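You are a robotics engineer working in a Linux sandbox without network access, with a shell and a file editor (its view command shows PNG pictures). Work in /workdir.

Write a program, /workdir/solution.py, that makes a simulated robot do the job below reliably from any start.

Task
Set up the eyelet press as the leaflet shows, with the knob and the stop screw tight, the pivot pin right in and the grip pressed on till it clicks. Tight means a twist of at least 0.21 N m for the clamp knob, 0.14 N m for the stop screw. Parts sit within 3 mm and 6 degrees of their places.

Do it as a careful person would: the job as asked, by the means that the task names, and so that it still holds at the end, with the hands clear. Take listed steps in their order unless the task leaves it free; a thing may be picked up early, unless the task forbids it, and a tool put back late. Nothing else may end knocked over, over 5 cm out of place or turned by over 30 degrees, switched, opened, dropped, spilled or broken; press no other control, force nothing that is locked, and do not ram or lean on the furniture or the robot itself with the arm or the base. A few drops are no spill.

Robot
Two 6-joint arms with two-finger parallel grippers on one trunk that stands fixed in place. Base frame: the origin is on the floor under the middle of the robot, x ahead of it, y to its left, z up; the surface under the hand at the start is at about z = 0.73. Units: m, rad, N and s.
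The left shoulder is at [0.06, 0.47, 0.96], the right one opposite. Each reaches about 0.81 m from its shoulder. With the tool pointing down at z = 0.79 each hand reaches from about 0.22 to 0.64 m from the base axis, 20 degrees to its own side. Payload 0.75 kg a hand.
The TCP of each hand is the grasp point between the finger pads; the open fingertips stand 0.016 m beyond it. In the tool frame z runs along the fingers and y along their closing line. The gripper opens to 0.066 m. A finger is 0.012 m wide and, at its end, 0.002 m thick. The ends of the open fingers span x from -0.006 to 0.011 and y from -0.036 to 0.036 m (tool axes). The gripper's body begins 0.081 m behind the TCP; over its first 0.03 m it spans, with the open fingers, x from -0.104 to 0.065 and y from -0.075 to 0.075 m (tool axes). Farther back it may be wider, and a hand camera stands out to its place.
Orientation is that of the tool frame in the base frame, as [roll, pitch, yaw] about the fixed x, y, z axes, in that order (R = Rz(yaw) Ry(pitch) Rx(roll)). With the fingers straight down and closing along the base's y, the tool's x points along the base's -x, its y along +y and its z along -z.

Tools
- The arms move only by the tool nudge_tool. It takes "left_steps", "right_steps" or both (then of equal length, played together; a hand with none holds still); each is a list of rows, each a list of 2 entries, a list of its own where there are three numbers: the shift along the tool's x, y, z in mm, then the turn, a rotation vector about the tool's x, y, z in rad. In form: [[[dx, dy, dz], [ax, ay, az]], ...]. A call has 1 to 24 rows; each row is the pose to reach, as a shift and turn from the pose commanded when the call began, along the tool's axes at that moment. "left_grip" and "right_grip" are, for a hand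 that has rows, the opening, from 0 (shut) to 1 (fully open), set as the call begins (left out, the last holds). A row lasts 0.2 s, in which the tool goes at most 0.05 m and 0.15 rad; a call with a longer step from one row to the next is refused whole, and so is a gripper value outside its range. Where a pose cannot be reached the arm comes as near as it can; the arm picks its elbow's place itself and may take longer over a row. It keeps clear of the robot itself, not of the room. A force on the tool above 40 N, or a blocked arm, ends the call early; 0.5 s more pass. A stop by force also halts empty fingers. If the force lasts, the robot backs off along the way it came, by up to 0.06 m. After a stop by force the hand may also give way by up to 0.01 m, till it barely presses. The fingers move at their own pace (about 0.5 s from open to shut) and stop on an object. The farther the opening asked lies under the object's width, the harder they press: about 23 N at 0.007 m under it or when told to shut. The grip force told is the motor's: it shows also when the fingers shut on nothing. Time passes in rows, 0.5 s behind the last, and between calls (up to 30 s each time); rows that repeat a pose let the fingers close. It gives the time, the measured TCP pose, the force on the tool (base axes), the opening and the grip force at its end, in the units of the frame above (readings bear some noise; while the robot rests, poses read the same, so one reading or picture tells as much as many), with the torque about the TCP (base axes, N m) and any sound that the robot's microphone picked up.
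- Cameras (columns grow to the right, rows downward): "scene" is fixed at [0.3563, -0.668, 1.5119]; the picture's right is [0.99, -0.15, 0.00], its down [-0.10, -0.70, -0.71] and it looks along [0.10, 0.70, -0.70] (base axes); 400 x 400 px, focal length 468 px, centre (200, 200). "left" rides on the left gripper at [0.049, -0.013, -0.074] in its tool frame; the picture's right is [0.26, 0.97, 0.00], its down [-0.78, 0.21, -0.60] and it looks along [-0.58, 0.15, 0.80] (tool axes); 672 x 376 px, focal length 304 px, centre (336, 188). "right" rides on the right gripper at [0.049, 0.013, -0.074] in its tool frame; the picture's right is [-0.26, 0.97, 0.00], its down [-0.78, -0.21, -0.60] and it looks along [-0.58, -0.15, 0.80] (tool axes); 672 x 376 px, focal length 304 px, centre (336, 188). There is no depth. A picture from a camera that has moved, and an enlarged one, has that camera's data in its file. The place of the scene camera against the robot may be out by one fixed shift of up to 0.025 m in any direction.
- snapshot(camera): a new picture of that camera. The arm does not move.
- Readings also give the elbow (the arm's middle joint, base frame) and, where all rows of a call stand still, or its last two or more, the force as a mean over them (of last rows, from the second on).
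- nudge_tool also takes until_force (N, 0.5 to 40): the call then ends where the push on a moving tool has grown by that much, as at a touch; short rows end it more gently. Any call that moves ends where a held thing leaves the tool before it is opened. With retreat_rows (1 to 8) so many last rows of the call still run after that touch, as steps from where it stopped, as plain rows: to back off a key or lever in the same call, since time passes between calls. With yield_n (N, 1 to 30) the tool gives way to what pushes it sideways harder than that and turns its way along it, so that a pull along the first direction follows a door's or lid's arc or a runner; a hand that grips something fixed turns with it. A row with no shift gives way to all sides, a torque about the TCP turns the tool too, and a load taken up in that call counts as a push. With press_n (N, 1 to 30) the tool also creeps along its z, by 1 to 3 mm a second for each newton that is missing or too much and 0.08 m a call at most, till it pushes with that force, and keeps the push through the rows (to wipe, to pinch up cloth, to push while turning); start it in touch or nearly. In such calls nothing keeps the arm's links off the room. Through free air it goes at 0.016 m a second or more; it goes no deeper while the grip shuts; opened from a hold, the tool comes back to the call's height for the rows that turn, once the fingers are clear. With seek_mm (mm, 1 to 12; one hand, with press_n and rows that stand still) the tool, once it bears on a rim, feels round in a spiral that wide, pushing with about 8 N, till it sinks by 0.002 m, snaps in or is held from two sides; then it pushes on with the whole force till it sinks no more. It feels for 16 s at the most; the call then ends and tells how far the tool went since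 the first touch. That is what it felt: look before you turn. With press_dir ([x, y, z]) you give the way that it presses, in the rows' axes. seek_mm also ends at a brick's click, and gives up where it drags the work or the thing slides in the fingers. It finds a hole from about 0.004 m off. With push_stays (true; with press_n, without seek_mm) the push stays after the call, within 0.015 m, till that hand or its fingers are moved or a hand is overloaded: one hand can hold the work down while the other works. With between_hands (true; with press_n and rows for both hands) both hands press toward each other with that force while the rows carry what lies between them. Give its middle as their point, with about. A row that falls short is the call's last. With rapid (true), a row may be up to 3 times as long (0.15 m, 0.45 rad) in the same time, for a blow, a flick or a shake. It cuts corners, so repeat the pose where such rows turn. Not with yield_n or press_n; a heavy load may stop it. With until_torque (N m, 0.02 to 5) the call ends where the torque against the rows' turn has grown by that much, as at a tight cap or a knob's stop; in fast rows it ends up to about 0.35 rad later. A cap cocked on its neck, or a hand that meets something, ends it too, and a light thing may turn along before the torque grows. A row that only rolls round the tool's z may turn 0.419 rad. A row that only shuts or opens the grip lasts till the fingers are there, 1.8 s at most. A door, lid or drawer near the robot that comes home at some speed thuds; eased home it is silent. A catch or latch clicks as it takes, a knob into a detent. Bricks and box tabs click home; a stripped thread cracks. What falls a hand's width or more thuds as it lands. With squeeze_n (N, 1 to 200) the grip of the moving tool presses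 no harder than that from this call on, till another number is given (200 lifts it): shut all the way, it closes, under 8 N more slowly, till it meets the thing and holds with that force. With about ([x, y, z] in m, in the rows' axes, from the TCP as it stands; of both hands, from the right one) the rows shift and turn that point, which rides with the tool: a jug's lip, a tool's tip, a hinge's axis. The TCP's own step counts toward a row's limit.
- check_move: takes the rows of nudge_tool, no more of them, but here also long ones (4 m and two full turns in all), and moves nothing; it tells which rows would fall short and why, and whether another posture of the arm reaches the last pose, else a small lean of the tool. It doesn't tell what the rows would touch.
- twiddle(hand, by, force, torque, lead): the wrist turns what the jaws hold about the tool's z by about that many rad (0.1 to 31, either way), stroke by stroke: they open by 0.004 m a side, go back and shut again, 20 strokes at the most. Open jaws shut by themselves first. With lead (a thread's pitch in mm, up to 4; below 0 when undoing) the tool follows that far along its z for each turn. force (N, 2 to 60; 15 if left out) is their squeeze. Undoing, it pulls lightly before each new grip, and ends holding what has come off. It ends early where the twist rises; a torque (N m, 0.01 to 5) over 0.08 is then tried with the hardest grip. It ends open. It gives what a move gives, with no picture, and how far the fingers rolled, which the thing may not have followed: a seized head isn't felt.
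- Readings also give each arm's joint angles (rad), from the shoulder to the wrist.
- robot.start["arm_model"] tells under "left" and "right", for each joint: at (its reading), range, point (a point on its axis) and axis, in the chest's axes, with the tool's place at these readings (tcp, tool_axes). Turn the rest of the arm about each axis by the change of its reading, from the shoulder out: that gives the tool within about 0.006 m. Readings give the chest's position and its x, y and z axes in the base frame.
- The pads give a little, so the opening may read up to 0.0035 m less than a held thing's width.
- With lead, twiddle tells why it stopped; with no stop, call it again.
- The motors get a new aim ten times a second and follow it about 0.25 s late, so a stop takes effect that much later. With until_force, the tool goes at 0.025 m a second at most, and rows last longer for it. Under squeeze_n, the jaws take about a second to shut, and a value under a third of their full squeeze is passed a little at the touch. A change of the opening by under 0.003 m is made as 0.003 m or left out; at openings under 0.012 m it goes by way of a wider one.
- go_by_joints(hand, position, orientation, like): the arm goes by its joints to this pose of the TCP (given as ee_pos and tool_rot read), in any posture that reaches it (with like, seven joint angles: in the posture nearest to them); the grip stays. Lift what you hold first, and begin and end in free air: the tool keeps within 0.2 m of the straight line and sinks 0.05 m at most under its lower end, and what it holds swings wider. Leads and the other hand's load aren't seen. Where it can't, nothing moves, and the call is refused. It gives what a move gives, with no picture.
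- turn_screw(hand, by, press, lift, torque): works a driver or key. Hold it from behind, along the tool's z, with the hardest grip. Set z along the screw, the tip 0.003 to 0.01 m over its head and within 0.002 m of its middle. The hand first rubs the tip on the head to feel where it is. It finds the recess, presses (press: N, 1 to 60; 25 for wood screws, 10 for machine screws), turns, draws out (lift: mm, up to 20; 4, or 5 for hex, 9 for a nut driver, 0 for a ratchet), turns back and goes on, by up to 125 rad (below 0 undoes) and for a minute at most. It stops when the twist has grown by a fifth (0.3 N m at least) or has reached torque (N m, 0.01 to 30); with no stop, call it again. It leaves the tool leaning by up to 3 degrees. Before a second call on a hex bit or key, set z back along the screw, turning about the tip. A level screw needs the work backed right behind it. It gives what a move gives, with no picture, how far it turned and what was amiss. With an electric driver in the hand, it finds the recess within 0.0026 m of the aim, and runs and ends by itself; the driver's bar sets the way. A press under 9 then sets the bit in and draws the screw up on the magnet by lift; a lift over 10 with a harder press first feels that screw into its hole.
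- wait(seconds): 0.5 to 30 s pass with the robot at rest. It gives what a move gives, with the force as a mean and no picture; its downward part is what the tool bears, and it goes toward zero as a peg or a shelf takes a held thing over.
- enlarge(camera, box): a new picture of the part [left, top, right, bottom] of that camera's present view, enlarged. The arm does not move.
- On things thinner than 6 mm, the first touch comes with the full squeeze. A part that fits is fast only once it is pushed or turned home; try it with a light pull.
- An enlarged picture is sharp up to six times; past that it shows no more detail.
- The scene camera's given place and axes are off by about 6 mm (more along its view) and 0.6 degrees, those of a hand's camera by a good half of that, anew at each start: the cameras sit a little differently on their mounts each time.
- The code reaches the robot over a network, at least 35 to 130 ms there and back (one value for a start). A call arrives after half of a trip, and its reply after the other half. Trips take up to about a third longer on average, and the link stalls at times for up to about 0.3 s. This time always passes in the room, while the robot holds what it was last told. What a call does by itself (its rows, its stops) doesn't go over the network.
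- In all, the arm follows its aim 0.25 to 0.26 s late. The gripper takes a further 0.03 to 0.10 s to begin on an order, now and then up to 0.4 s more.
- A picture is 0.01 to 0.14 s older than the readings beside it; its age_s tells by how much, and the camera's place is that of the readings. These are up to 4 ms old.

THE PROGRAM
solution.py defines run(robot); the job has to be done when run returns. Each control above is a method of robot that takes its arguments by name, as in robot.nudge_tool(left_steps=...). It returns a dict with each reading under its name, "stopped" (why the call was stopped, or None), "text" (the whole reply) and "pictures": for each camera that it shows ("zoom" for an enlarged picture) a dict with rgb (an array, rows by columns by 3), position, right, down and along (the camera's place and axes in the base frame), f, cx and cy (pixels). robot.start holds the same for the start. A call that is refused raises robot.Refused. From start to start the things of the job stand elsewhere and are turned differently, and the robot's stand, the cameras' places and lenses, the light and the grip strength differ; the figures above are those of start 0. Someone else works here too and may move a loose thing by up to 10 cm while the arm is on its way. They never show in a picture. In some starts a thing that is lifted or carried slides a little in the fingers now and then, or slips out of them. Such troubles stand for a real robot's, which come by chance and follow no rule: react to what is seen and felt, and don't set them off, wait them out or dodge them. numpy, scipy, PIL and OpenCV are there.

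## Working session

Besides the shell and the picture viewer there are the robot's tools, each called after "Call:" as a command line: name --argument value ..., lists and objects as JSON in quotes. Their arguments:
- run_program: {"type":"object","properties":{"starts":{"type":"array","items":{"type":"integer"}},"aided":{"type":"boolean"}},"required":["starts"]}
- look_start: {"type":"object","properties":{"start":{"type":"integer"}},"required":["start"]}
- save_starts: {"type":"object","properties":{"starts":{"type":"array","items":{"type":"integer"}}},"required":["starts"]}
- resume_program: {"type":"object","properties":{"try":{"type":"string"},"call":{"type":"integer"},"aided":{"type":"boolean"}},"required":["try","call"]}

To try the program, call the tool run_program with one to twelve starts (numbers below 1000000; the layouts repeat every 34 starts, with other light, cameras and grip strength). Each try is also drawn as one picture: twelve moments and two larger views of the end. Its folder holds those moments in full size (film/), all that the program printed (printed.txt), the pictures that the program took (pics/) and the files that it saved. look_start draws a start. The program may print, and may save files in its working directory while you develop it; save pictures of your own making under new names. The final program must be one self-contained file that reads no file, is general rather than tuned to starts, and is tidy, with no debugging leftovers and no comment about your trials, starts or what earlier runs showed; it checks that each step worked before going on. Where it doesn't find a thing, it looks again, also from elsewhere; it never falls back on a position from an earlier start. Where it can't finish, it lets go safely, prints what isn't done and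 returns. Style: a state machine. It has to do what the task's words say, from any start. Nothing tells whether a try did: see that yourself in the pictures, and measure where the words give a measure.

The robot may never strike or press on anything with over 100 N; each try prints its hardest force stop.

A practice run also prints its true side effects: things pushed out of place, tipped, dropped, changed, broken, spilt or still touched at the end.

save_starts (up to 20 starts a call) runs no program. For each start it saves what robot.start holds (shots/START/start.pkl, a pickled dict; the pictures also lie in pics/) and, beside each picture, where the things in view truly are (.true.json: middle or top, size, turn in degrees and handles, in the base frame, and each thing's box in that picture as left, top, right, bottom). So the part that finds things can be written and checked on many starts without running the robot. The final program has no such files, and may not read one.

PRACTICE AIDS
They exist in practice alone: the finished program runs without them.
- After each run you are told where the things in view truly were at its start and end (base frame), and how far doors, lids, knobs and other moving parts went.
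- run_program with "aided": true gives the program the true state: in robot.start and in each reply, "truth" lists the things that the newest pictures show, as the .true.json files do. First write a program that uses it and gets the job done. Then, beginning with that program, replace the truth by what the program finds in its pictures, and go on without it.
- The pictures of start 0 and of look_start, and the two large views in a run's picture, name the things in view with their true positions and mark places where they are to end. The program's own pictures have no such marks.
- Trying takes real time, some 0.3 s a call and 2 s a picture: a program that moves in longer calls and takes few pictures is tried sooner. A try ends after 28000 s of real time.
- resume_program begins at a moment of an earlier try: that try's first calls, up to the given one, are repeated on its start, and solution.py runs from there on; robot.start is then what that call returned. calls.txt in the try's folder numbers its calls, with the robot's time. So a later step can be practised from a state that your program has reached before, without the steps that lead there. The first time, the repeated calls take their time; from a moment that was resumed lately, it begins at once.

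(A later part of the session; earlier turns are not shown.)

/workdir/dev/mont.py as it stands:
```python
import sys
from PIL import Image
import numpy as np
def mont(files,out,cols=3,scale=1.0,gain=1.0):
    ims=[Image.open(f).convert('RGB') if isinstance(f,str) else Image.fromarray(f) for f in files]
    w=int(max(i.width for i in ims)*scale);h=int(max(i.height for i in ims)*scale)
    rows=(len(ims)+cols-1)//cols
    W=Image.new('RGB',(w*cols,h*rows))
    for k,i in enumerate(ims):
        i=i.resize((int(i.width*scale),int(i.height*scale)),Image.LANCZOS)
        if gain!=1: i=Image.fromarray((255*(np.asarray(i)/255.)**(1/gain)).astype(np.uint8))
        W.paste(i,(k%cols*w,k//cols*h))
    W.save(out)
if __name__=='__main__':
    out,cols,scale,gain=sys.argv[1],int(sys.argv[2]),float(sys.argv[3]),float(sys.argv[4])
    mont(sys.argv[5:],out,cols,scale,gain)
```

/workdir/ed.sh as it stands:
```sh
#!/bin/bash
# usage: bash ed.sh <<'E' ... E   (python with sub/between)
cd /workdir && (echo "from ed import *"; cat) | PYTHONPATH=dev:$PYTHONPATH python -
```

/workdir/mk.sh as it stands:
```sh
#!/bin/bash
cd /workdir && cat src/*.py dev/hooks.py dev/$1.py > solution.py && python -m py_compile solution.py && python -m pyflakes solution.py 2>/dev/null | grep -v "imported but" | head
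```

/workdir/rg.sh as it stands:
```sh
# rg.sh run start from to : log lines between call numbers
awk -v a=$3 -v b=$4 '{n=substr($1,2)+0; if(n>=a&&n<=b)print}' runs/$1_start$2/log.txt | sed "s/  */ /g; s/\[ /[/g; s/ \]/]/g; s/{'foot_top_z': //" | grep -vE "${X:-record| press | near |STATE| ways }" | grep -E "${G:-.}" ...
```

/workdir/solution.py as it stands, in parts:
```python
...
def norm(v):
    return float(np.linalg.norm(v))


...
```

```bash
cd /workdir && bash ed.sh <<'E'
sub('l_','''press[:3, :3]), 0.013
        for attempt in range(40):''','''press[:3, :3]), 0.0125
        for attempt in range(70):''')
sub('l_','''            astray = norm(hole) > 0.00032 + 0.00002 * attempt
            if not astray and norm(tip[:2]) < 0.00042 + 0.00001 * attempt:''','''            astray = norm(hole) > 0.00034 + 0.000012 * attempt
            if not astray and max(norm(tip[:2]), tip[2] / 2) < 0.0004 + 0.000006 * attempt:''')
E
python dev/strip.py && wc solution.py && cp solution.py dev/old/solution_080.py && cat dev/t10.py | cut -c1-200 && ./mk.sh t10
```

```text
unused top: []
unused methods: []
unused attrs: []
3149 lines; long: []
  3149  21190 165877 solution.py
def verdict(c):
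    B=inv(c.calibration.press);out=[]
    for n in SEATS:
        t=DEV.truth.get(TN[n])
        if t: out.append('%s %s'%(n,np.round((apply(B,t['centre'])-middle(n,SEATS[n].T))/MM).astype(int)))
    note('VERDICT',*out)
class DevJob(Job):
    def fetching(self):
        if not hasattr(self,'dumped'): self.dumped=1;dump(self,'sur',DEV.truth)
        return Job.fetching(self)
    def checking(self):
        n=self.part
        try: return Job.checking(self)
        finally: tr(self,n)
def run(robot):
    for h in HANDS:
        if h not in robot.start['pictures']: robot.start['pictures'][h]=robot.snapshot(camera=h)['pictures'][h]
    robot=Spy(robot);c=DEV.cell=DevJob(robot)
    try: c.run()
    except Exception: note(traceback.format_exc());print('CRASH')
    verdict(c);note('END t',c.arms['left'].reply['time_s'],dict(c.troubles));dump(c,'end',DEV.truth);pickle.dump(DEV.moves,open('moves.pkl','wb'))
```

Call:
run_program --starts '[306,307,308,309,310,311,312,313,314,315,316,317]' --aided true

```text
start 306: the program ran to its end; ended at 2338 s after 852 calls; force stops 0; side effects: none; picture: runs/081_start306/film.png
truly, at the start (base frame, m): die shoe middle [0.449, 0.027, 0.735], turned 37.0 degrees; eyelet die middle [0.529, 0.167, 0.742], turned 111.0 degrees; return spring middle [0.346, 0.043, 0.743], turned 83.0 degrees; press ram middle [0.462, 0.241, 0.797], turned -72.0 degrees; press lever middle [0.574, -0.23, 0.762], turned -171.0 degrees; pivot pin middle [0.483, -0.241, 0.755], turned -46.0 degrees; clamp knob middle [0.541, 0.322, 0.744], turned 20.0 degrees; stop screw middle [0.427, 0.302, 0.741], turned 154.0 degrees; lever grip middle [0.558, -0.314, 0.759], turned -46.0 degrees; tooling rack middle [0.411, 0.196,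 0.752], turned -72.0 degrees
truly, at the end (base frame, m): die shoe middle [0.52, -0.047, 0.749], turned -76.0 degrees; eyelet die middle [0.552, -0.039, 0.756], turned 15.0 degrees; return spring middle [0.553, -0.039, 0.863], turned 59.0 degrees; press ram middle [0.553, -0.04, 0.831], turned -57.0 degrees; press lever middle [0.561, -0.078, 0.894], turned 96.0 degrees; pivot pin middle [0.533, 0.001, 0.894], turned -77.0 degrees; clamp knob middle [0.495, -0.054, 0.755], turned -165.0 degrees; stop screw middle [0.562, -0.076, 0.858], turned -20.0 degrees; lever grip middle [0.582, -0.164, 0.893], turned 15.0 degrees; spring drum middle [0.412, 0.542, 0.746], turned -76.0 degrees; small parts board middle [0.392, 0.508, 0.741], turned -76.0 degrees; brake ring middle [0.425, 0.49, 0.751], turned -76.0 degrees; lower tape shell middle [0.266, 0.759, 0.74], turned -96.0 degrees; tape spool middle [0.295, 0.848, 0.737], turned -61.0 degrees
Trouble while fitting the screw: the screw is not where it was
The press is set up.

start 307: the program ran to its end; ended at 2988 s after 1036 calls; force stops 0; side effects: none; picture: runs/081_start307/film.png
truly, at the start (base frame, m): die shoe middle [0.272, 0.179, 0.735], turned -92.0 degrees; eyelet die middle [0.334, 0.28, 0.742], turned 22.0 degrees; return spring middle [0.369, 0.029, 0.743], turned 145.0 degrees; press ram middle [0.37, 0.401, 0.797], turned -82.0 degrees; press lever middle [0.553, -0.067, 0.762], turned -172.0 degrees; pivot pin middle [0.461, -0.077, 0.755], turned -47.0 degrees; clamp knob middle [0.439, 0.298, 0.744], turned -92.0 degrees; stop screw middle [0.398, 0.261, 0.741], turned -12.0 degrees; lever grip middle [0.535, -0.151, 0.759], turned -47.0 degrees; tooling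 rack middle [0.313, 0.364, 0.752], turned -82.0 degrees; lever rest middle [0.527, -0.098, 0.742], turned -47.0 degrees
truly, at the end (base frame, m): die shoe middle [0.423, 0.097, 0.749], turned -77.0 degrees; eyelet die middle [0.455, 0.104, 0.756], turned -35.0 degrees; return spring middle [0.456, 0.104, 0.863], turned 178.0 degrees; press ram middle [0.455, 0.104, 0.831], turned -135.0 degrees; press lever middle [0.354, -0.001, 0.736], turned 78.0 degrees; pivot pin middle [0.326, -0.008, 0.745], turned 162.0 degrees; clamp knob middle [0.397, 0.09, 0.755], turned -165.0 degrees; stop screw middle [0.464, 0.067, 0.858], turned -151.0 degrees; lever grip middle [0.535, -0.151, 0.759], turned -47.0 degrees; rewind button middle [0.275, 0.622, 0.747], turned -77.0 degrees; brake ring middle [0.332, 0.635, 0.751], turned -77.0 degrees; small parts board middle [0.299, 0.653, 0.741], turned -77.0 degrees; spring drum middle [0.319, 0.687, 0.746], turned -77.0 degrees; tooling rack middle [0.313, 0.364, 0.752], turned -82.0 degrees
Trouble while fitting the lever: the lever has slipped out
Trouble while fitting the lever: there is no way to handle the pin
Trouble while fitting the lever: the lever lies otherwise than was thought
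Trouble while fitting the lever: the lever has slipped out
Trouble while fitting the lever: the pin is not where it was
Trouble while fitting the lever: the pin was not found
Not fitted, or not confirmed: lever, pin, grip

start 308: the program ran to its end; ended at 2414 s after 923 calls; force stops 0; side effects: none; picture: runs/081_start308/film.png
truly, at the start (base frame, m): die shoe middle [0.395, 0.303, 0.735], turned 63.0 degrees; eyelet die middle [0.383, -0.019, 0.742], turned -58.0 degrees; return spring middle [0.363, 0.175, 0.743], turned -22.0 degrees; press ram middle [0.552, 0.246, 0.797], turned -79.0 degrees; press lever middle [0.532, -0.195, 0.762], turned 171.0 degrees; pivot pin middle [0.441, -0.177, 0.755], turned -64.0 degrees; clamp knob middle [0.624, 0.227, 0.744], turned 103.0 degrees; stop screw middle [0.509, 0.218, 0.753], turned -23.0 degrees; lever grip middle [0.49, -0.27, 0.759], turned -65.0 degrees; tooling rack middle [0.496, 0.207, 0.752], turned -79.0 degrees; lever rest middle [0.497, -0.216, 0.742], turned -64.0 degrees; rewind button middle [0.425, 0.488, 0.747], turned -79.0 degrees; brake ring middle [0.482, 0.5, 0.751], turned -79.0 degrees; small parts board middle [0.45, 0.519, 0.741], turned -79.0 degrees; button spring middle [0.415, 0.54, 0.745], turned -79.0 degrees
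truly, at the end (base frame, m): die shoe middle [0.553, -0.042, 0.749], turned -78.0 degrees; eyelet die middle [0.586, -0.035, 0.756], turned -126.0 degrees; return spring middle [0.586, -0.036, 0.863], turned -17.0 degrees; press ram middle [0.586, -0.036, 0.831], turned 90.0 degrees; press lever middle [0.593, -0.074, 0.894], turned 96.0 degrees; pivot pin middle [0.567, 0.006, 0.894], turned -79.0 degrees; clamp knob middle [0.526, -0.047, 0.755], turned -173.0 degrees; stop screw middle [0.592, -0.073, 0.858], turned 32.0 degrees; lever grip middle [0.611, -0.161, 0.892], turned 13.0 degrees; small parts board middle [0.45, 0.519, 0.741], turned -79.0 degrees; brake ring middle [0.482, 0.5, 0.751], turned -79.0 degrees; lower tape shell middle [0.337, 0.775, 0.74], turned -99.0 degrees
Trouble while fitting the screw: the right arm was stopped: the held thing left the tool
The press is set up.

start 309: the program ran to its end; ended at 1973 s after 721 calls; force stops 0; side effects: none; picture: runs/081_start309/film.png
truly, at the start (base frame, m): die shoe middle [0.293, 0.047, 0.735], turned 74.0 degrees; eyelet die middle [0.379, 0.384, 0.742], turned -167.0 degrees; return spring middle [0.451, 0.212, 0.74], turned -2.0 degrees; press ram middle [0.56, 0.315, 0.797], turned -92.0 degrees; press lever middle [0.333, -0.15, 0.762], turned 144.0 degrees; pivot pin middle [0.26, -0.094, 0.755], turned -91.0 degrees; clamp knob middle [0.502, 0.147, 0.744], turned -78.0 degrees; stop screw middle [0.42, 0.174, 0.741], turned 53.0 degrees; lever grip middle [0.262, -0.199, 0.759], turned -91.0 degrees; tooling rack middle [0.497, 0.289, 0.752], turned -92.0 degrees; lever rest middle [0.293, -0.154, 0.742], turned -91.0 degrees; eyelet press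 leaflet middle [0.744, 0.138, 0.863], turned -105.0 degrees; rewind button middle [0.44, 0.554, 0.747], turned -94.0 degrees
truly, at the end (base frame, m): die shoe middle [0.429, 0.009, 0.749], turned -94.0 degrees; eyelet die middle [0.462, 0.007, 0.756], turned 141.0 degrees; return spring middle [0.462, 0.006, 0.863], turned -71.0 degrees; press ram middle [0.461, 0.006, 0.831], turned -124.0 degrees; press lever middle [0.459, -0.033, 0.894], turned 89.0 degrees; pivot pin middle [0.455, 0.051, 0.894], turned -93.0 degrees; clamp knob middle [0.402, 0.01, 0.755], turned 171.0 degrees; stop screw middle [0.459, -0.031, 0.858], turned -178.0 degrees; lever grip middle [0.453, -0.121, 0.892], turned -1.0 degrees; board cover middle [0.381, -0.57, 0.743], turned -4.0 degrees
The press is set up.

start 310: the program ran to its end; ended at 2296 s after 907 calls; force stops 1, the hardest at 40 N; side effects: none; picture: runs/081_start310/film.png
truly, at the start (base frame, m): die shoe middle [0.389, 0.113, 0.735], turned 68.0 degrees; eyelet die middle [0.439, 0.098, 0.752], turned -125.0 degrees; return spring middle [0.323, 0.257, 0.74], turned 151.0 degrees; press ram middle [0.493, 0.346, 0.797], turned -95.0 degrees; press lever middle [0.483, -0.192, 0.762], turned 136.0 degrees; pivot pin middle [0.42, -0.126, 0.755], turned -99.0 degrees; clamp knob middle [0.532, 0.163, 0.744], turned 72.0 degrees; stop screw middle [0.369, 0.244, 0.738], turned -5.0 degrees; lever grip middle [0.406, -0.23, 0.759], turned -100.0 degrees; lever rest middle [0.443, -0.19, 0.742], turned -99.0 degrees; tooling rack middle [0.428, 0.323, 0.752], turned -95.0 degrees
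truly, at the end (base frame, m): die shoe middle [0.48, 0.03, 0.749], turned -98.0 degrees; eyelet die middle [0.512, 0.025, 0.756], turned -93.0 degrees; return spring middle [0.513, 0.025, 0.863], turned -73.0 degrees; press ram middle [0.513, 0.025, 0.831], turned -144.0 degrees; press lever middle [0.507, -0.014, 0.894], turned 84.0 degrees; pivot pin middle [0.509, 0.07, 0.894], turned -98.0 degrees; clamp knob middle [0.453, 0.033, 0.755], turned 147.0 degrees; stop screw middle [0.507, -0.012, 0.858], turned 93.0 degrees; lever grip middle [0.495, -0.102, 0.893], turned -5.0 degrees; board cover middle [0.389, -0.543, 0.743], turned -8.0 degrees
The press is set up.

start 311: the program ran to its end; ended at 2487 s after 893 calls; force stops 0; side effects: none; picture: runs/081_start311/film.png
truly, at the start (base frame, m): die shoe middle [0.321, 0.023, 0.735], turned 86.0 degrees; eyelet die middle [0.242, 0.147, 0.742], turned 111.0 degrees; return spring middle [0.531, 0.28, 0.743], turned 86.0 degrees; press ram middle [0.379, 0.294, 0.797], turned -56.0 degrees; press lever middle [0.517, -0.09, 0.762], turned -153.0 degrees; pivot pin middle [0.433, -0.129, 0.755], turned -28.0 degrees; clamp knob middle [0.444, 0.174, 0.744], turned 97.0 degrees; stop screw middle [0.311, 0.239, 0.753], turned -109.0 degrees; lever grip middle [0.527, -0.175, 0.759], turned -28.0 degrees; tooling rack middle [0.344, 0.236, 0.752], turned -56.0 degrees; lever rest middle [0.502, -0.128, 0.742], turned -28.0 degrees; brake ring middle [0.242, 0.484, 0.751], turned -57.0 degrees
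truly, at the end (base frame, m): die shoe middle [0.509, 0.007, 0.749], turned -57.0 degrees; eyelet die middle [0.537, 0.025, 0.756], turned 57.0 degrees; return spring middle [0.536, 0.025, 0.863], turned -6.0 degrees; press ram middle [0.537, 0.025, 0.831], turned -78.0 degrees; press lever middle [0.558, -0.008, 0.894], turned 125.0 degrees; pivot pin middle [0.504, 0.057, 0.894], turned -57.0 degrees; clamp knob middle [0.486, -0.008, 0.755], turned 144.0 degrees; stop screw middle [0.557, -0.007, 0.858], turned -147.0 degrees; lever grip middle [0.607, -0.082, 0.893], turned 36.0 degrees; sewing tape leaflet middle [0.325, 0.77, 0.863], turned -57.0 degrees; brake ring middle [0.242, 0.484, 0.751], turned -57.0 degrees; small parts board middle [0.205, 0.489, 0.741], turned -57.0 degrees
Trouble while fitting the shoe: the shoe is not where it was
Trouble while fitting the grip: the grip has not clicked
The press is set up.

start 312: the program ran to its end; ended at 2303 s after 833 calls; force stops 0; side effects: none; picture: runs/081_start312/film.png
truly, at the start (base frame, m): die shoe middle [0.403, -0.024, 0.735], turned 147.0 degrees; eyelet die middle [0.435, -0.024, 0.742], turned -4.0 degrees; return spring middle [0.39, 0.187, 0.755], turned -123.0 degrees; press ram middle [0.479, 0.265, 0.797], turned -82.0 degrees; press lever middle [0.578, -0.32, 0.762], turned 125.0 degrees; pivot pin middle [0.528, -0.242, 0.755], turned -110.0 degrees; clamp knob middle [0.631, 0.183, 0.744], turned -84.0 degrees; stop screw middle [0.579, 0.05, 0.741], turned 91.0 degrees; lever grip middle [0.495, -0.342, 0.759], turned -111.0 degrees; tooling rack middle [0.422, 0.229, 0.752], turned -82.0 degrees; lever rest middle [0.539, -0.31, 0.742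], turned -110.0 degrees; eyelet press leaflet middle [0.787, -0.171, 0.863], turned -94.0 degrees
truly, at the end (base frame, m): die shoe middle [0.485, -0.075, 0.749], turned -94.0 degrees; eyelet die middle [0.518, -0.077, 0.756], turned 13.0 degrees; press ram middle [0.518, -0.077, 0.831], turned -56.0 degrees; press lever middle [0.516, -0.117, 0.894], turned 83.0 degrees; pivot pin middle [0.512, -0.033, 0.894], turned -94.0 degrees; clamp knob middle [0.458, -0.073, 0.755], turned 149.0 degrees; stop screw middle [0.515, -0.115, 0.858], turned -129.0 degrees; lever grip middle [0.509, -0.205, 0.892], turned -2.0 degrees; board cover middle [0.433, -0.653, 0.743], turned -4.0 degrees
Trouble while fitting the die: the die lies otherwise than was thought
The press is set up.

start 313: the program ran to its end; ended at 2241 s after 807 calls; force stops 0; side effects: none; picture: runs/081_start313/film.png
truly, at the start (base frame, m): die shoe middle [0.576, -0.252, 0.735], turned 41.0 degrees; eyelet die middle [0.306, -0.028, 0.742], turned 50.0 degrees; return spring middle [0.322, 0.165, 0.743], turned -26.0 degrees; press ram middle [0.522, 0.224, 0.797], turned -56.0 degrees; press lever middle [0.368, -0.291, 0.762], turned 153.0 degrees; clamp knob middle [0.496, 0.022, 0.744], turned 151.0 degrees; stop screw middle [0.476, 0.22, 0.753], turned -14.0 degrees; lever grip middle [0.306, -0.35, 0.759], turned -82.0 degrees; lever rest middle [0.329, -0.301, 0.742], turned -82.0 degrees; tooling rack middle [0.487, 0.166, 0.752], turned -56.0 degrees
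truly, at the end (base frame, m): die shoe middle [0.457, -0.129, 0.749], turned -86.0 degrees; eyelet die middle [0.49, -0.127, 0.756], turned -45.0 degrees; return spring middle [0.489, -0.126, 0.863], turned -20.0 degrees; press ram middle [0.49, -0.126, 0.831], turned -11.0 degrees; press lever middle [0.492, -0.166, 0.894], turned 103.0 degrees; pivot pin middle [0.477, -0.083, 0.894], turned -87.0 degrees; clamp knob middle [0.429, -0.13, 0.755], turned 115.0 degrees; stop screw middle [0.491, -0.165, 0.858], turned -34.0 degrees; lever grip middle [0.498, -0.254, 0.893], turned 6.0 degrees; lower tape shell middle [0.355, 0.711, 0.74], turned -107.0 degrees; spring drum middle [0.458, 0.471, 0.746], turned -87.0 degrees; small parts board middle [0.432, 0.441, 0.741], turned -87.0 degrees; brake ring middle [0.461, 0.418, 0.751], turned -87.0 degrees; tape spool middle [0.399, 0.793, 0.737], turned -72.0 degrees; board cover middle [0.478, -0.708, 0.743], turned 3.0 degrees; lever rest middle [0.329, -0.301, 0.742], turned -82.0 degrees
Trouble while fitting the screw: the screw is not where it was
The press is set up.

start 314: the program ran to its end; ended at 2189 s after 777 calls; force stops 0; side effects: none; picture: runs/081_start314/film.png
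truly, at the start (base frame, m): die shoe middle [0.341, -0.14, 0.735], turned 31.0 degrees; eyelet die middle [0.367, 0.142, 0.742], turned -7.0 degrees; return spring middle [0.271, 0.296, 0.743], turned -27.0 degrees; press ram middle [0.492, 0.338, 0.797], turned -90.0 degrees; press lever middle [0.62, -0.186, 0.762], turned 150.0 degrees; pivot pin middle [0.542, -0.138, 0.755], turned -85.0 degrees; clamp knob middle [0.466, 0.166, 0.744], turned 113.0 degrees; stop screw middle [0.417, 0.395, 0.746], turned 93.0 degrees; lever grip middle [0.555, -0.242, 0.759], turned -85.0 degrees; tooling rack middle [0.43, 0.31, 0.752], turned -90.0 degrees
truly, at the end (base frame, m): die shoe middle [0.456, 0.017, 0.749], turned -83.0 degrees; eyelet die middle [0.489, 0.022, 0.756], turned -16.0 degrees; return spring middle [0.489, 0.021, 0.863], turned -30.0 degrees; press ram middle [0.489, 0.021, 0.831], turned -132.0 degrees; press lever middle [0.493, -0.018, 0.894], turned 101.0 degrees; pivot pin middle [0.473, 0.064, 0.894], turned -83.0 degrees; clamp knob middle [0.429, 0.014, 0.755], turned 151.0 degrees; stop screw middle [0.493, -0.017, 0.858], turned 116.0 degrees; lever grip middle [0.504, -0.106, 0.893], turned 9.0 degrees; brake ring middle [0.424, 0.562, 0.751], turned -83.0 degrees; small parts board middle [0.393, 0.584, 0.741], turned -83.0 degrees; board cover middle [0.515, -0.56, 0.743], turned 7.0 degrees; lower tape shell middle [0.299, 0.848, 0.74], turned -103.0 degrees
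Trouble while fitting the lever: the lever lies otherwise than was thought
The press is set up.

start 315: the program ran to its end; ended at 2490 s after 907 calls; force stops 0; side effects: none; picture: runs/081_start315/film.png
truly, at the start (base frame, m): die shoe middle [0.238, 0.01, 0.735], turned 156.0 degrees; eyelet die middle [0.466, 0.291, 0.742], turned -6.0 degrees; return spring middle [0.336, -0.07, 0.757], turned -78.0 degrees; press ram middle [0.345, 0.283, 0.797], turned -76.0 degrees; press lever middle [0.431, -0.247, 0.762], turned 149.0 degrees; pivot pin middle [0.353, -0.197, 0.755], turned -86.0 degrees; clamp knob middle [0.356, 0.179, 0.744], turned -144.0 degrees; stop screw middle [0.333, 0.086, 0.741], turned -108.0 degrees; lever grip middle [0.364, -0.301, 0.759], turned -86.0 degrees; lever rest middle [0.391, -0.254, 0.742], turned -86.0 degrees; tooling rack middle [0.291, 0.241, 0.752], turned -76.0 degrees
truly, at the end (base frame, m): die shoe middle [0.355, -0.063, 0.749], turned -89.0 degrees; eyelet die middle [0.389, -0.062, 0.756], turned -94.0 degrees; return spring middle [0.388, -0.062, 0.863], turned -15.0 degrees; press ram middle [0.388, -0.063, 0.831], turned -75.0 degrees; press lever middle [0.389, -0.102, 0.894], turned 91.0 degrees; pivot pin middle [0.377, -0.018, 0.894], turned -89.0 degrees; clamp knob middle [0.328, -0.064, 0.755], turned 137.0 degrees; stop screw middle [0.389, -0.1, 0.858], turned 167.0 degrees; lever grip middle [0.391, -0.19, 0.892], turned 4.0 degrees; board cover middle [0.357, -0.643, 0.743], turned 1.0 degrees
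The press is set up.

start 316: the program ran to its end; ended at 2085 s after 743 calls; force stops 1, the hardest at 40 N; side effects: none; picture: runs/081_start316/film.png
truly, at the start (base frame, m): die shoe middle [0.314, 0.107, 0.735], turned 19.0 degrees; return spring middle [0.383, 0.087, 0.74], turned -170.0 degrees; press ram middle [0.248, 0.441, 0.797], turned -64.0 degrees; press lever middle [0.433, -0.031, 0.762], turned -164.0 degrees; pivot pin middle [0.343, -0.054, 0.755], turned -39.0 degrees; clamp knob middle [0.424, 0.315, 0.744], turned 55.0 degrees; stop screw middle [0.333, 0.271, 0.741], turned -144.0 degrees; lever grip middle [0.427, -0.117, 0.759], turned -39.0 degrees; lever rest middle [0.411, -0.065, 0.742], turned -39.0 degrees; eyelet press leaflet middle [0.607, 0.394, 0.863], turned -54.0 degrees; tooling rack middle [0.204, 0.389, 0.752], turned -64.0 degrees
truly, at the end (base frame, m): die shoe middle [0.403, 0.154, 0.749], turned -57.0 degrees; eyelet die middle [0.431, 0.172, 0.756], turned -36.0 degrees; return spring middle [0.431, 0.172, 0.863], turned -26.0 degrees; press ram middle [0.431, 0.172, 0.831], turned -113.0 degrees; press lever middle [0.452, 0.139, 0.894], turned 130.0 degrees; pivot pin middle [0.399, 0.204, 0.894], turned -57.0 degrees; clamp knob middle [0.381, 0.139, 0.755], turned -178.0 degrees; stop screw middle [0.452, 0.14, 0.858], turned -135.0 degrees; lever grip middle [0.501, 0.065, 0.893], turned 34.0 degrees; tooling rack middle [0.204, 0.389, 0.752], turned -64.0 degrees
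The press is set up.

start 317: the program ran to its end; ended at 1828 s after 678 calls; force stops 1, the hardest at 40 N; side effects: none; picture: runs/081_start317/film.png
truly, at the start (base frame, m): die shoe middle [0.54, 0.193, 0.735], turned -179.0 degrees; eyelet die middle [0.374, 0.316, 0.754], turned 103.0 degrees; return spring middle [0.245, 0.222, 0.743], turned -47.0 degrees; press ram middle [0.345, 0.386, 0.797], turned -73.0 degrees; press lever middle [0.454, -0.065, 0.762], turned 149.0 degrees; pivot pin middle [0.378, -0.014, 0.755], turned -86.0 degrees; clamp knob middle [0.533, 0.328, 0.744], turned -93.0 degrees; stop screw middle [0.393, 0.234, 0.741], turned -29.0 degrees; lever grip middle [0.388, -0.119, 0.759], turned -87.0 degrees; lever rest middle [0.415, -0.072, 0.742], turned -86.0 degrees; tooling rack middle [0.293, 0.342, 0.752], turned -73.0 degrees; eyelet press leaflet middle [0.713, 0.087, 0.863], turned -79.0 degrees
truly, at the end (base frame, m): die shoe middle [0.416, 0.092, 0.749], turned -81.0 degrees; eyelet die middle [0.449, 0.097, 0.756], turned -29.0 degrees; return spring middle [0.448, 0.098, 0.863], turned -153.0 degrees; press ram middle [0.448, 0.098, 0.831], turned -130.0 degrees; press lever middle [0.455, 0.058, 0.894], turned 100.0 degrees; pivot pin middle [0.432, 0.139, 0.894], turned -80.0 degrees; clamp knob middle [0.389, 0.087, 0.755], turned -160.0 degrees; stop screw middle [0.455, 0.06, 0.858], turned -164.0 degrees; lever grip middle [0.471, -0.029, 0.892], turned 12.0 degrees; tooling rack middle [0.293, 0.342, 0.752], turned -73.0 degrees; board cover middle [0.501, -0.482, 0.743], turned 10.0 degrees
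The press is set up.
```

```bash
cd /workdir; G="MOVED|TROUBLE|PLAN (lever|pin)|gripped (lever|pin)|STOPPED|END|VERD" W=135 bash rg.sh 081 307 500 1100 | uniq | tail -50
```

```text
[566] PLAN lever r c5.1+1.3 t15 | r c8.8+1.3 t52 | r c1.8+2.3 t0 | r c3.1+2.3 t90
[580] MOVED lever by [-1.44 -1.71 1.] tilt 90 90 since 579
[580] gripped lever 12 33.3
[582] PLAN lever r c8.5+0.0 t52 | r c1.8+2.3 t0 | r c3.1+2.3 t90
[591] MOVED lever by [-0.23 -0.97 -7.] tilt 87 90 since 590
[592] MOVED lever by [-0.46 -1.95 -3.] tilt 90 90 since 591
[595] PLAN pin r c1.3+0.9 t10 | r c1.3+0.9 t5 | l c1.3+0.9 t5 | l c0.3+0.9 t18
[602] gripped pin 16.4 33
[604] PLAN pin r c0.9+0.0 t5 | l c1.4+1.0 t5 | l c0.4+1.0 t15
[611] MOVED pin by [-1.71 1.44 -1.] tilt 85 81 since 610
[613] PLAN pin l c1.4+1.0 t9 | l c0.4+1.0 t15
[624] gripped pin 16.4 33.3
[626] PLAN lever r c1.1+2.3 t1 | r c3.1+2.3 t90
[640] gripped lever 15.6 33
[641] STOPPED nudge_tool stopped in row 10 (right hand): the held thing left the tool; the commanded pose is now the measured one
[643] TROUBLE the lever has slipped out 
[655] MOVED lever by [-1.2 -0.74 1.] tilt 90 90 since 654
[657] MOVED pin by [-6.95 -7.6 -13.] tilt 86 81 since 656
[665] PLAN pin 
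[665] TROUBLE there is no way to handle the pin 
[665] PLAN pin 
[665] TROUBLE there is no way to handle the pin 
[665] PLAN pin l c8.9+0.9 t15 | l c1.5+0.9 t15
[680] MOVED pin by [2.41 1.48 1.] tilt 81 85 since 679
[680] gripped pin 16.4 33
[681] MOVED lever by [0.93 3.89 0.] tilt 90 90 since 680
[689] MOVED pin by [-0.23 -0.97 -1.] tilt 85 81 since 688
[691] PLAN pin l c0.7+2.4 t1 | l c0.1+2.4 t18
[699] gripped pin 16.4 33.1
[701] PLAN lever r c1.8+3.3 t0 | r c2.7+3.3 t90
[706] TROUBLE the lever lies otherwise than was thought 
[707] PLAN lever r c1.3+2.3 t12 | r c3.3+2.3 t89
[714] gripped lever 15.6 33.4
[715] STOPPED nudge_tool stopped in row 7 (right hand): the held thing left the tool; the commanded pose is now the measured one
[717] TROUBLE the lever has slipped out 
[729] MOVED pin by [0.79 -5.33 -6.] tilt 90 58 since 728
[731] TROUBLE the pin is not where it was 
[813] TROUBLE the pin was not found 
[873] TROUBLE the pin was not found 
[928] TROUBLE the pin was not found 
[976] TROUBLE the pin was not found 
[1034] TROUBLE the pin was not found 
[1036] VERDICT shoe [3 -1 -1] die [3 -1 0] knob [3 -1 -1] screw [4 -1 0] spring [4 -1 -1] ram [3 -1 -1] lever [-119 -41 -159] pin [-139
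[1036] END t 2988.0 {'shoe': 0.5, 'die': 0.25, 'knob': 0.25, 'screw': 0.25, 'spring': 0.25, 'ram': 0.25, 'lever': 23.0}
```

```bash
cd /workdir && X="record| press | ways " W=120 bash rg.sh 081 307 636 657 | grep -v "STATE ch"; echo ...; X="record| press | ways |STATE" W=120 bash rg.sh 081 307 712 760 | head -30; ls runs/081_start307/dbg | awk -F_ '$1>=636 && $1<=745' | tr '\n' ' '; ls runs/081_start307/pics | grep png | awk -F_ '$1>=636 && $1<=740' | tr '\n' ' '
```

```text
[636] in sight lever 0
[639] at part [-0.94 0.98 0.01]
[640] gripped lever 15.6 33
[641] STOPPED nudge_tool stopped in row 10 (right hand): the held thing left the tool; the commanded pose is now the mea
[643] TROUBLE the lever has slipped out 
[643] STATE recovering lever
[645] STATE unloading lever
[653] inspect pin 0.702 270 [0.05 -0. -0.12] [-0. -0.1 0.07] 16.4
[655] MOVED lever by [-1.2 -0.74 1.] tilt 90 90 since 654
[657] MOVED pin by [-6.95 -7.6 -13.] tilt 86 81 since 656
...
[713] at part [-0.13 -0.6 0.47]
[714] gripped lever 15.6 33.4
[715] STOPPED nudge_tool stopped in row 7 (right hand): the held thing left the tool; the commanded pose is now the meas
[717] TROUBLE the lever has slipped out 
[725] inspect pin 0.68 255 [-0.03 -0.03 0.08] [0.02 0.13 0.1] 16.4
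[729] MOVED pin by [0.79 -5.33 -6.] tilt 90 58 since 728
[730] in sight pin 0
[731] try pin 0.499 311 0.749 False False False [324.48 -11.65 744.76] 4.13
[731] TROUBLE the pin is not where it was 
[736] try lever 0.636 381 0.916 False False False [348.74 -2.17 738.7] 2.62
[741] try pin 0.226 342 0.201 False False False [309.52 23.96 752.93] -0.641
0653_154_held_pin.jpg 0659_155_sharp_pin.jpg 0665_156_lever_conf.jpg 0671_157_sharp_pin.jpg 0673_158_sharp_pin.jpg 0682_159_held_pin.jpg 0685_160_held_pin.jpg 0691_161_sharp_pin.jpg 0693_162_sharp_pin.jpg 0695_163_sharp_pin.jpg 0701_164_held_pin.jpg 0706_165_sharp_lever.jpg 0709_166_sharp_lever.jpg 0725_167_held_pin.jpg 0731_168_sharp_pin.jpg 0736_169_lever_conf.jpg 0741_170_pin_conf.jpg 645_zoom.png 650_zoom.png 658_zoom.png 660_zoom.png 663_zoom.png 668_zoom.png 671_zoom.png 677_zoom.png 683_zoom.png 685_zoom.png 690_zoom.png 697_zoom.png 718_zoom.png 724_zoom.png 730_zoom.png 737_zoom.png 739_zoom.png 
```

```bash
cd /workdir && D=runs/081_start307/dbg; python dev/mont.py pics/m1.png 2 0.75 1.0 $D/0709_166_sharp_lever.jpg $D/0725_167_held_pin.jpg $D/0731_168_sharp_pin.jpg $D/0736_169_lever_conf.jpg; sed -n 221,420p src/i_sight.py
```

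```text
    def roam(self, centre, spread_by):
        """Yields hands and their pictures, each aimed at the part of the bench that has been seen least so far."""
        cells = np.array([(x, y, BENCH_Z + 0.018) for x in np.arange(0.16, 0.76, 0.02) for y in np.arange(-0.56, 0.62, 0.02)])
        local = apply(inv(self.calibration.press), cells)
        cells = cells[on_workplace(local) & (SHAPES["press"].distance(local) > 0)]
        want = np.exp(-0.5 * (np.linalg.norm((cells - centre)[:, :2], axis=1) / spread_by) ** 2)
        near = np.exp(-0.5 * (cdist(cells, cells) / 0.07) ** 2).astype(np.float32)
        while True:
            k = (near @ want).argmax()
            hand = nearer_hand(cells[k] + self.rng.uniform(-0.04, 0.04))
            self.park(OTHER[hand])
            away = unit((cells[k] - self.calibration.press[:3, 3]) * (1, 1, 0))
            want *= 1 - 0.3 * near[k]
            if self.visit(hand, cells[k], 0.34, EZ + 0.2 * away + self.rng.normal(size=3) * 0.15, without=SHAPES):
                view = self.look(hand)
                close = np.linalg.norm(cells - view.T[:3, 3], axis=1) < 0.47
                want[close & view.open_to(cells, self.screens(hand, self.things) + [STAND], 0.004)] *= 0.15
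                yield hand, view

    def record(self, name, fit):
        """Keeps a sight of a resting thing, joined with the last one and set down on what it lies on."""
        fit = Fit(fit.T, loosened(fit.info, 0.0003, 0.004), fit.support, fit.count)
        if name in self.things and name in self.certainty:
            fit = fused(fit, Fit(self.things[name], loosened(self.certainty[name], 0.001, 0.008)))
        T, centre = fit.T, middle(name, fit.T)
        for axis in T[:3, :3].T[::-1][:3 if name in ("shoe", "lever") + BOARDS else 1]:
            square = EZ * np.sign(axis[2]) if abs(axis[2]) > 0.7 else unit(axis * (1, 1, 0))
            turn = swing(axis, square)
            if norm(turn) < (8 * DEG if abs(axis[2]) > 0.7 and name != "lever" else 2 * DEG):
                T = turned(T, turn, centre)
                if abs(axis[2]) > 0.7:
                    break
        fall = floor_under(centre, self.obstacles([name])) - lowest(name, T)
        cover = np.linalg.inv(fit.info)
        if abs(fall) > 0.002 + min(2 * math.sqrt(cover[2, 2]), 0.004) and name not in BOARDS:
            fall = max(BENCH_Z - lowest(name, T), 0)
        T = shifted(T, cover[:3, 2] / (cover[2, 2] + 0.0002 ** 2) * fall)
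        note("record", name, merit(fit), middle(name, T) / MM, T[:3, 2], fall / MM)
        self.things[name], self.certainty[name] = T, fit.info

    def credit(self, hand, name, fit, view):
        """The merit of a fit, less where things do not usually lie.

        It has none if it is of the wrong colour, is inside another thing, or would do as well farther along some straight edges.
        """
        centre, low, others = middle(name, fit.T), lowest(name, fit.T), self.obstacles((name,) + ZONES)
        share = colour_share(name, fit.T, view, self.neutral[hand])
        clash = name not in BOARDS and any(shape.distance(apply(inv(T), [centre]))[0] < 0 for shape, T in others
                                           if shape not in map(SHAPES.get, BOARDS))
        height = low - storey(centre, others)
        aloft = min(abs(height), abs(low - floor_under(centre, others))) > 0.0045 and name not in BOARDS + tuple(STOWED)
        beyond = any(SHAPES[zone].distance(apply(inv(self.things[zone]), [centre]))[0] < 0 for zone in ("backdrop", "leaflet"))
        note("try", name, merit(fit), fit.count, share, clash, aloft, beyond, centre / MM, (low - BENCH_Z) / MM)
        if name in ("ram", "lever"):
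            along = [shifted(fit.T, fit.T[:3, 2] * SHAPES[name].radius * d) for d in (-0.4, 0.4)]
            rivals = [fit_edges(SHAPES[name], T, [view], spread(0.0003, 0.003), others, (1.3,)) for T in along]
            clash |= max(rival.support for rival in rivals) > 0.9 * fit.support
        if clash or share < (0.2 if name == "pin" else 0.4) or not -0.016 < height < 0.045:
            return 0.0
        return merit(fit) - 0.08 * aloft - 0.08 * beyond - 0.03 * (name == "die")

    def leads(self, hand, view, name):
        """Pixels of a picture where something that is not yet known might be that thing."""
        press, found = self.calibration.press, []
        if TINTS[name] is not STEEL:
            known = self.screens(hand, () if name in BOARDS else BOARDS + ("press",))
            mask = tinted(name, cv2.blur(view.rgb, (3, 3)), self.neutral[hand]) & ~view.fingers() & ~view.cover(known, 2)
            mask &= darker(view) if name in ("knob", "grip", "shoe") else True
            area = (SHAPES[name].radius * view.f / (view.T[2, 3] - BENCH_Z)) ** 2
            found = [uv for uv, size in blobs(mask, 0.12 * area, 5) if size < 6 * area]
        if TINTS[name] is STEEL or name in ("shoe", "knob"):
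            found += list(oddities(view, self.screens(hand), press)[:5])
        spots = [view.on_level(uv, BENCH_Z + 0.015) for uv in found]
        return [spot for spot in spots if on_workplace(apply(inv(press), spot)) and norm(spot - view.T[:3, 3]) < 0.55][:7]

    def scan(self, hand, view, names):
        """Searches a picture for things, enlarging the small ones; gives (name, fit) pairs, the likeliest first."""
        others, enlarged, found = self.screens(hand), [], []
        for name in names:
            radius = SHAPES[name].radius
            for spot in self.leads(hand, view, name):
                if sum(norm(spot - place) < 0.015 for tried, place in self.dead_ends if tried == name) > 1:
                    continue
                close = view if radius > 0.03 else next((v for place, v in enlarged if norm(place - spot) < 0.01), None)
                if close is None:
                    close = self.look(hand, spot, 0.045)
                    enlarged.append((spot, close))
                fit = recognise(name, close, spot, min(radius, 0.09), others)
                show(name + "_try", close, [(SHAPES[name], fit.T)], others)
                credit = self.credit(hand, name, fit, close)
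                if credit > 0.4:
                    found.append((credit, (name, fit)))
                if credit > 0.6:
                    break
                self.dead_ends.append((name, spot))
        return best_of(found, 12)

    def confirm(self, name, fit, hints=()):
        """Goes to where a thing seemed to be and recognises it afresh; the hints are further poses worth trying."""
        shape, spot = SHAPES[name], middle(name, fit.T)
        hand = nearer_hand(spot)
        self.park(OTHER[hand])
        for _ in range(2):
            side = EZ + (0.3 if name in BOARDS else 0.7) * unit((SHOULDER[hand] - spot) * (1, 1, 0))
            if not self.visit(hand, spot, 0.2 + 1.4 * shape.radius, side, without=BOARDS + ("shoe",)):
                return False
            view, others = self.look(hand, spot, shape.radius * 1.3 + 0.02), self.screens(hand)
            rivals = [n for n in next((kin for kin in (BOARDS, ("die", "knob")) if name in kin), [name]) if n not in self.things]
            fits = {n: recognise(n, view, spot, 0.012 + shape.radius * 0.6, others, [fit.T, *hints] * (n == name)) for n in rivals}
            credit, name = max((self.credit(hand, n, fits[n], view), n) for n in rivals)
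            fit, spot = fits[name], middle(name, fits[name].T)
            show(name + "_conf", view, [(SHAPES[name], fit.T)], others)
            if credit < 0.43:
                return False
            outline, before = apply(fit.T, SHAPES[name].P[::20]), self.screens(hand, BOARDS) * (name not in BOARDS)
            if credit > 0.54 and view.open_to(outline).mean() > 0.75 and view.open_to(outline, before).mean() > 0.6:
                self.record(name, fit)
                for part, (board, T) in STOWED.items():
                    if board == name:
                        self.things.setdefault(part, self.things[name] @ T)
                return True
        return False

    def survey(self, names, centre, spread_by, views=14):
        """Looks about the bench, first round a centre, until the things are found; gives those that were not."""
        self.dead_ends = []
        pictures = itertools.islice(self.roam(centre, spread_by), views)
        while missing := [name for name in names if name not in self.things]:
            hand, view = next(pictures, (None, None))
            if view is None:
                break
            show("survey", view)
            for name, fit in self.scan(hand, view, missing):
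                if name not in self.things:
                    self.confirm(name, fit)
        return missing

    def in_sight(self, hand, name):
        """Whether a hand's camera has enough of a thing in view; the lever has to show both its ends, or its length tells nothing."""
        shape, T, camera = SHAPES[name], self.things[name], self.arms[hand].camera()
        ends = middle(name, T) + np.outer((-1, 1), T[:3, 2]) * shape.radius * (name == "lever")
        P, screens = apply(T, shape.P[::len(shape.P) // 40]), self.screens(hand, (name, "shoe") + BOARDS)
        hidden = np.any([screen.hides(apply(inv(S), P), apply(inv(S), camera[:3, 3]), 0) for screen, S in screens], axis=0)
        note("  in sight", name, hidden.mean())
        return hidden.mean() < 0.6 and all(abs(x) < 0.95 * z and abs(y) < 0.52 * z for x, y, z in apply(inv(camera), ends))

    def sharpen(self, hand, name):
        """Looks closely at a resting thing; tells whether it is still about where it was."""
        shape, T, others = SHAPES[name], self.things[name], self.screens(hand, [name])
        view = self.look(hand, middle(name, T), shape.radius + 0.018)
        rough = view.crop(middle(name, T), shape.radius + 0.02, 2200)
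        starts, fits = lookalikes(name, T), []
        for start in starts + [slid(rough, shape, S, 18, others)[1] for S in starts]:
            start = fit_edges(shape, start, [rough], looseness(name, start, 0.003, 0.002, 0.03), others, (4, 3, 2), most=300).T
            fits.append(fit_edges(shape, start, [view], looseness(name, start, 0.003, 0.002, 0.03), others, (3, 2, 1.3)))
        note("  ways", name, [round(merit(f), 2) for f in fits])
        fit = max(fits, key=lambda f: standing(name, f, T) - 5 * norm(middle(name, f.T) - middle(name, T)))
        if merit(fit) < 0.62 and not (name in STOWED and merit(fit) > 0.45):
            again = recognise(name, view, middle(name, T), 0.02, others)
            if merit(again) > merit(fit) + 0.07 and self.credit(hand, name, again, view) > 0.5:
                fit = again
        show("sharp_" + name, view, [(shape, fit.T)], others)
        if merit(fit) > 0.42:
            self.record(name, fit)
        return merit(fit) > 0.42

    def inspect(self, hand, view=None):
        """Measures how a part sits in the fingers, but for the lever's slide and roll; tells whether it was made out there."""
        arm, (name, held) = self.arms[hand], self.held[hand]
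        shape = SHAPES[name]
        view = view or self.look(hand, middle(name, arm.tool() @ held), shape.radius + 0.014)
        tool, others = arm.tool(), self.screens(hand, [name])

        def refit(T, widths):
            prior = spread((0.003, 0.0006, 0.003), (0.03, 0.2, 0.03), tool[:3, :3])
            slide, spin = np.r_[T[:3, 2], 0, 0, 0], np.r_[0, 0, 0, T[:3, 2]]
            if name == "lever":
                prior = prior + np.outer(slide, slide) / 0.0002 ** 2 + np.outer(spin, spin) / 0.001 ** 2
            if name in SPINS:
                prior = np.linalg.inv(np.linalg.inv(prior) + np.outer(spin, spin) * 0.6 ** 2)
            return fit_edges(shape, T, [view], pinned(prior, T, apply(tool, PINCH)), others, widths, most=400)

        T = tool @ held
        starts = lookalikes(name, T) if name == "shoe" else [T]
        fits = [refit(S, widths) for S in starts for widths in ((12, 7, 4, 2.5, 2), (4, 2.5, 2))]
        note("  ways held", name, [round(merit(f), 2) for f in fits])
        fit = max(fits, key=lambda f: standing(name, f, T))
        if merit(fit) < 0.6:
            rough, reach = view.crop(apply(tool, PINCH), 2 * shape.radius + 0.01, 2500), 40 if name == "lever" else 90
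            starts = [turned(T, tool[:3, 1] * a * DEG, apply(tool, PINCH)) for a in range(-reach, reach + 1, 5)]
            starts = best_of([slid(rough, shape, S, 20, others) for S in starts], 5)
            again = max((refit(S, (7, 4, 2.5, 2)) for S in starts), key=merit)
            fit = again if merit(again) > merit(fit) + 0.03 else fit
        now = inv(tool) @ fit.T
        note("inspect", name, merit(fit), fit.count, (middle(name, now) - middle(name, held)) / MM, swing(held[:3, 2], now[:3, 2]) / DEG, arm.width / MM)
        show("held_" + name, view, [(shape, fit.T)], others)
        seen = merit(fit) > 0.35 + min(0.6 * norm(swing(held[:3, 2], now[:3, 2])), 0.15)
        if seen:
            self.held[hand], self.certainty[name] = (name, now), fit.info
        return seen
```

View /workdir/pics/m1.png

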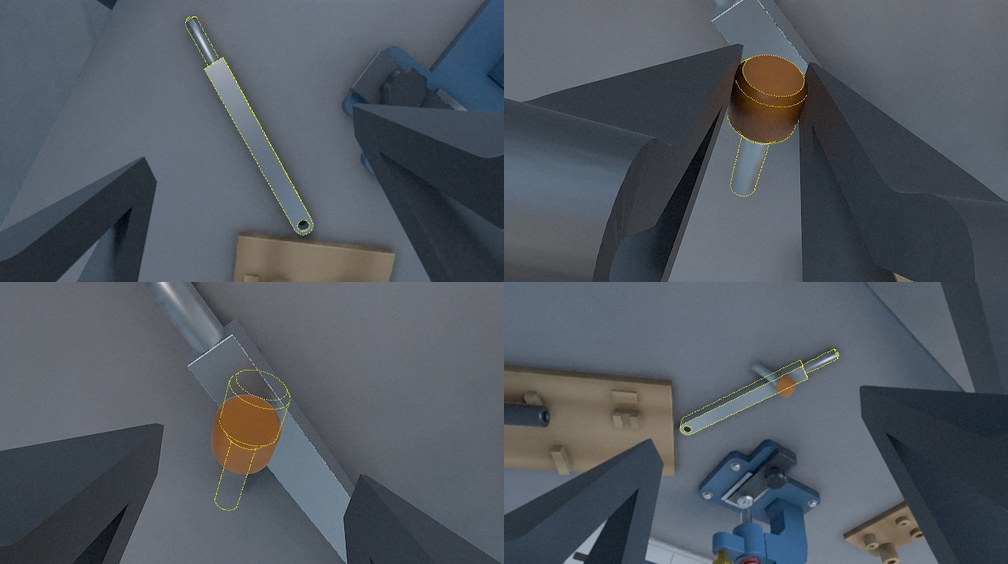

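```bash
cd /workdir && grep -n "^def \|^[A-Z_, ]* = " src/h_find.py | cut -c1-210; sed -n '/^def recognise/,/^def [a-z_]*(/p' src/h_find.py; sed -n '/^def resting/,/^def [a-z_]*(/p' src/h_find.py;  sed -n '/^def cocked/,/^def [a-z_]*(/p' src/*.py
```

```text
6:RESTS = {"rack": [(0, (0,), 5)], "rest": [(0, (0,), 5)], "spring": [(0, (0,), 45), (90, (0, 90, 180, 270), 15)],
11:SPINS = {"spring": (0, 90, 180, 270), "knob": (0, 15, 30)}
12:TOPS = {"rack": 0.012, "rest": 0.012, "shoe": 0.01, "press": 0.014}
13:HEAD = 0.12
14:LEVEL = np.array([[0, 0, 1.0], [0, -1, 0], [1, 0, 0]])
15:STOWED = {"ram": ("rack", pose(None, (-0.028, 0.0625, 0.012))), "lever": ("rest", pose(LEVEL, (-0.088, 0.04, 0.032))),
19:STEEL, BLACK = ((-0.9, 0.9), (-0.22, 0.25), (-0.22, 0.4)), ((-3, -0.1), (-0.25, 0.2), (-0.25, 0.25))
20:WOOD = ((-0.9, 0.7), (0.12, 0.5), (0.15, 0.6))
21:TINTS = {"rack": WOOD, "rest": WOOD, "shoe": ((-3, 0.2),) + BLACK[1:], "die": STEEL, "knob": BLACK, "ram": STEEL,
26:def tints(rgb, neutral):
32:def bench_colour(view):
41:def darker(view):
47:def blobs(mask, least, close=3):
54:def slid(view, shape, T, reach, others=(), blur=2.0, most=200):
61:def on_workplace(P):
66:def best_of(scored, n):
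70:def lowest(name, T):
74:def middle(name, T):
78:def lookalikes(name, T):
83:def cocked(T):
89:def laid(name, R, spot):
91:    T = pose(R, np.r_[spot[:2], 0] - R @ SHAPES[name].middle)
95:def rest_turns(name, leaning):
101:def tinted(name, rgb, neutral):
106:def colour_share(name, T, view, neutral):
112:def merit(fit, enough=120):
116:def standing(name, fit, T):
121:def looseness(name, T, shift, height, tilt):
128:def storey(point, others):
134:def floor_under(point, others):
141:def varied(name, poses):
150:def recognise(name, view, point, reach, others, hints=()):
158:        T = shifted(laid(name, R, spot), EZ * (level - BENCH_Z))
170:            T = fit_edges(shape, G, [rough], prior, others, (4, 3, 2, 1.2), most=200).T
177:def oddities(view, known, press):
193:def leaflet_pose(views, press):
214:def loosened(info, shift, turn):
219:def fused(new, old):
def recognise(name, view, point, reach, others, hints=()):
    """The best fit of a thing that rests, any way up or as hinted, within reach (m) of the line of sight to a point."""
    level = storey(point, others)
    shape, spot = SHAPES[name], view.on_level(view.project(point)[0], level + 0.015)
    rough = view.crop(spot, shape.radius + reach + 0.01, np.clip(42 / shape.radius, 600, 2200))
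    pixels = int(reach * rough.f / rough.project(spot)[1])
    guesses, fits = [], []
    for R in rest_turns(name, bool(level > BENCH_Z)):
        T = shifted(laid(name, R, spot), EZ * (level - BENCH_Z))
        score, shift, _ = rough.slide(shape, T, pixels, [o for o in others if o[0] not in map(SHAPES.get, TOPS)], 1.6, 100)
        centre = middle(name, T)
        aim = rough.project(centre)[0] + shift
        height = centre[2] + max(floor_under(rough.on_level(aim, centre[2] + 0.008), others) - level, 0)
        guesses.append((score, shifted(T, rough.on_level(aim, height) - centre)))
    starts = best_of([slid(rough, shape, T, pixels, others, 1.6) for T in hints], 3) + varied(name, best_of(guesses, len(guesses)))
    for k, G in enumerate(starts):
        if k > 3 and merit(best_of(fits, 1)[0]) > 0.65:
            break
        for height, tilt, favour in ((0.0005, 0.006, 1.15), (0.006, 0.002 / shape.radius, 1))[:1 if name in BOARDS else 2]:
            prior = looseness(name, G, 0.012, height, tilt)
            T = fit_edges(shape, G, [rough], prior, others, (4, 3, 2, 1.2), most=200).T
            fit = fit_edges(shape, T, [view], prior, others, (3, 2), G, 400)
            fit = fit_edges(shape, fit.T, [view], looseness(name, G, 0.004, 0.002, 0.0006 / shape.radius), others, (1.6, 1.3), most=400)
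            fits.append((merit(fit) * fit.count ** 0.1 * favour, fit))
    return best_of(fits, 1)[0]


def oddities(view, known, press):
def cocked(T):
    """The poses in which the die may have caught on the rim of the hole where it would sit at T."""
    ways = [rot(EZ * a * DEG) @ EX for a in range(0, 360, 30)]
    return [pose(rot(np.cross(EZ, way) * 33 * DEG), T[:3, 3] + EZ * 0.008 - way * 0.0013) for way in ways]


def laid(name, R, spot):
```

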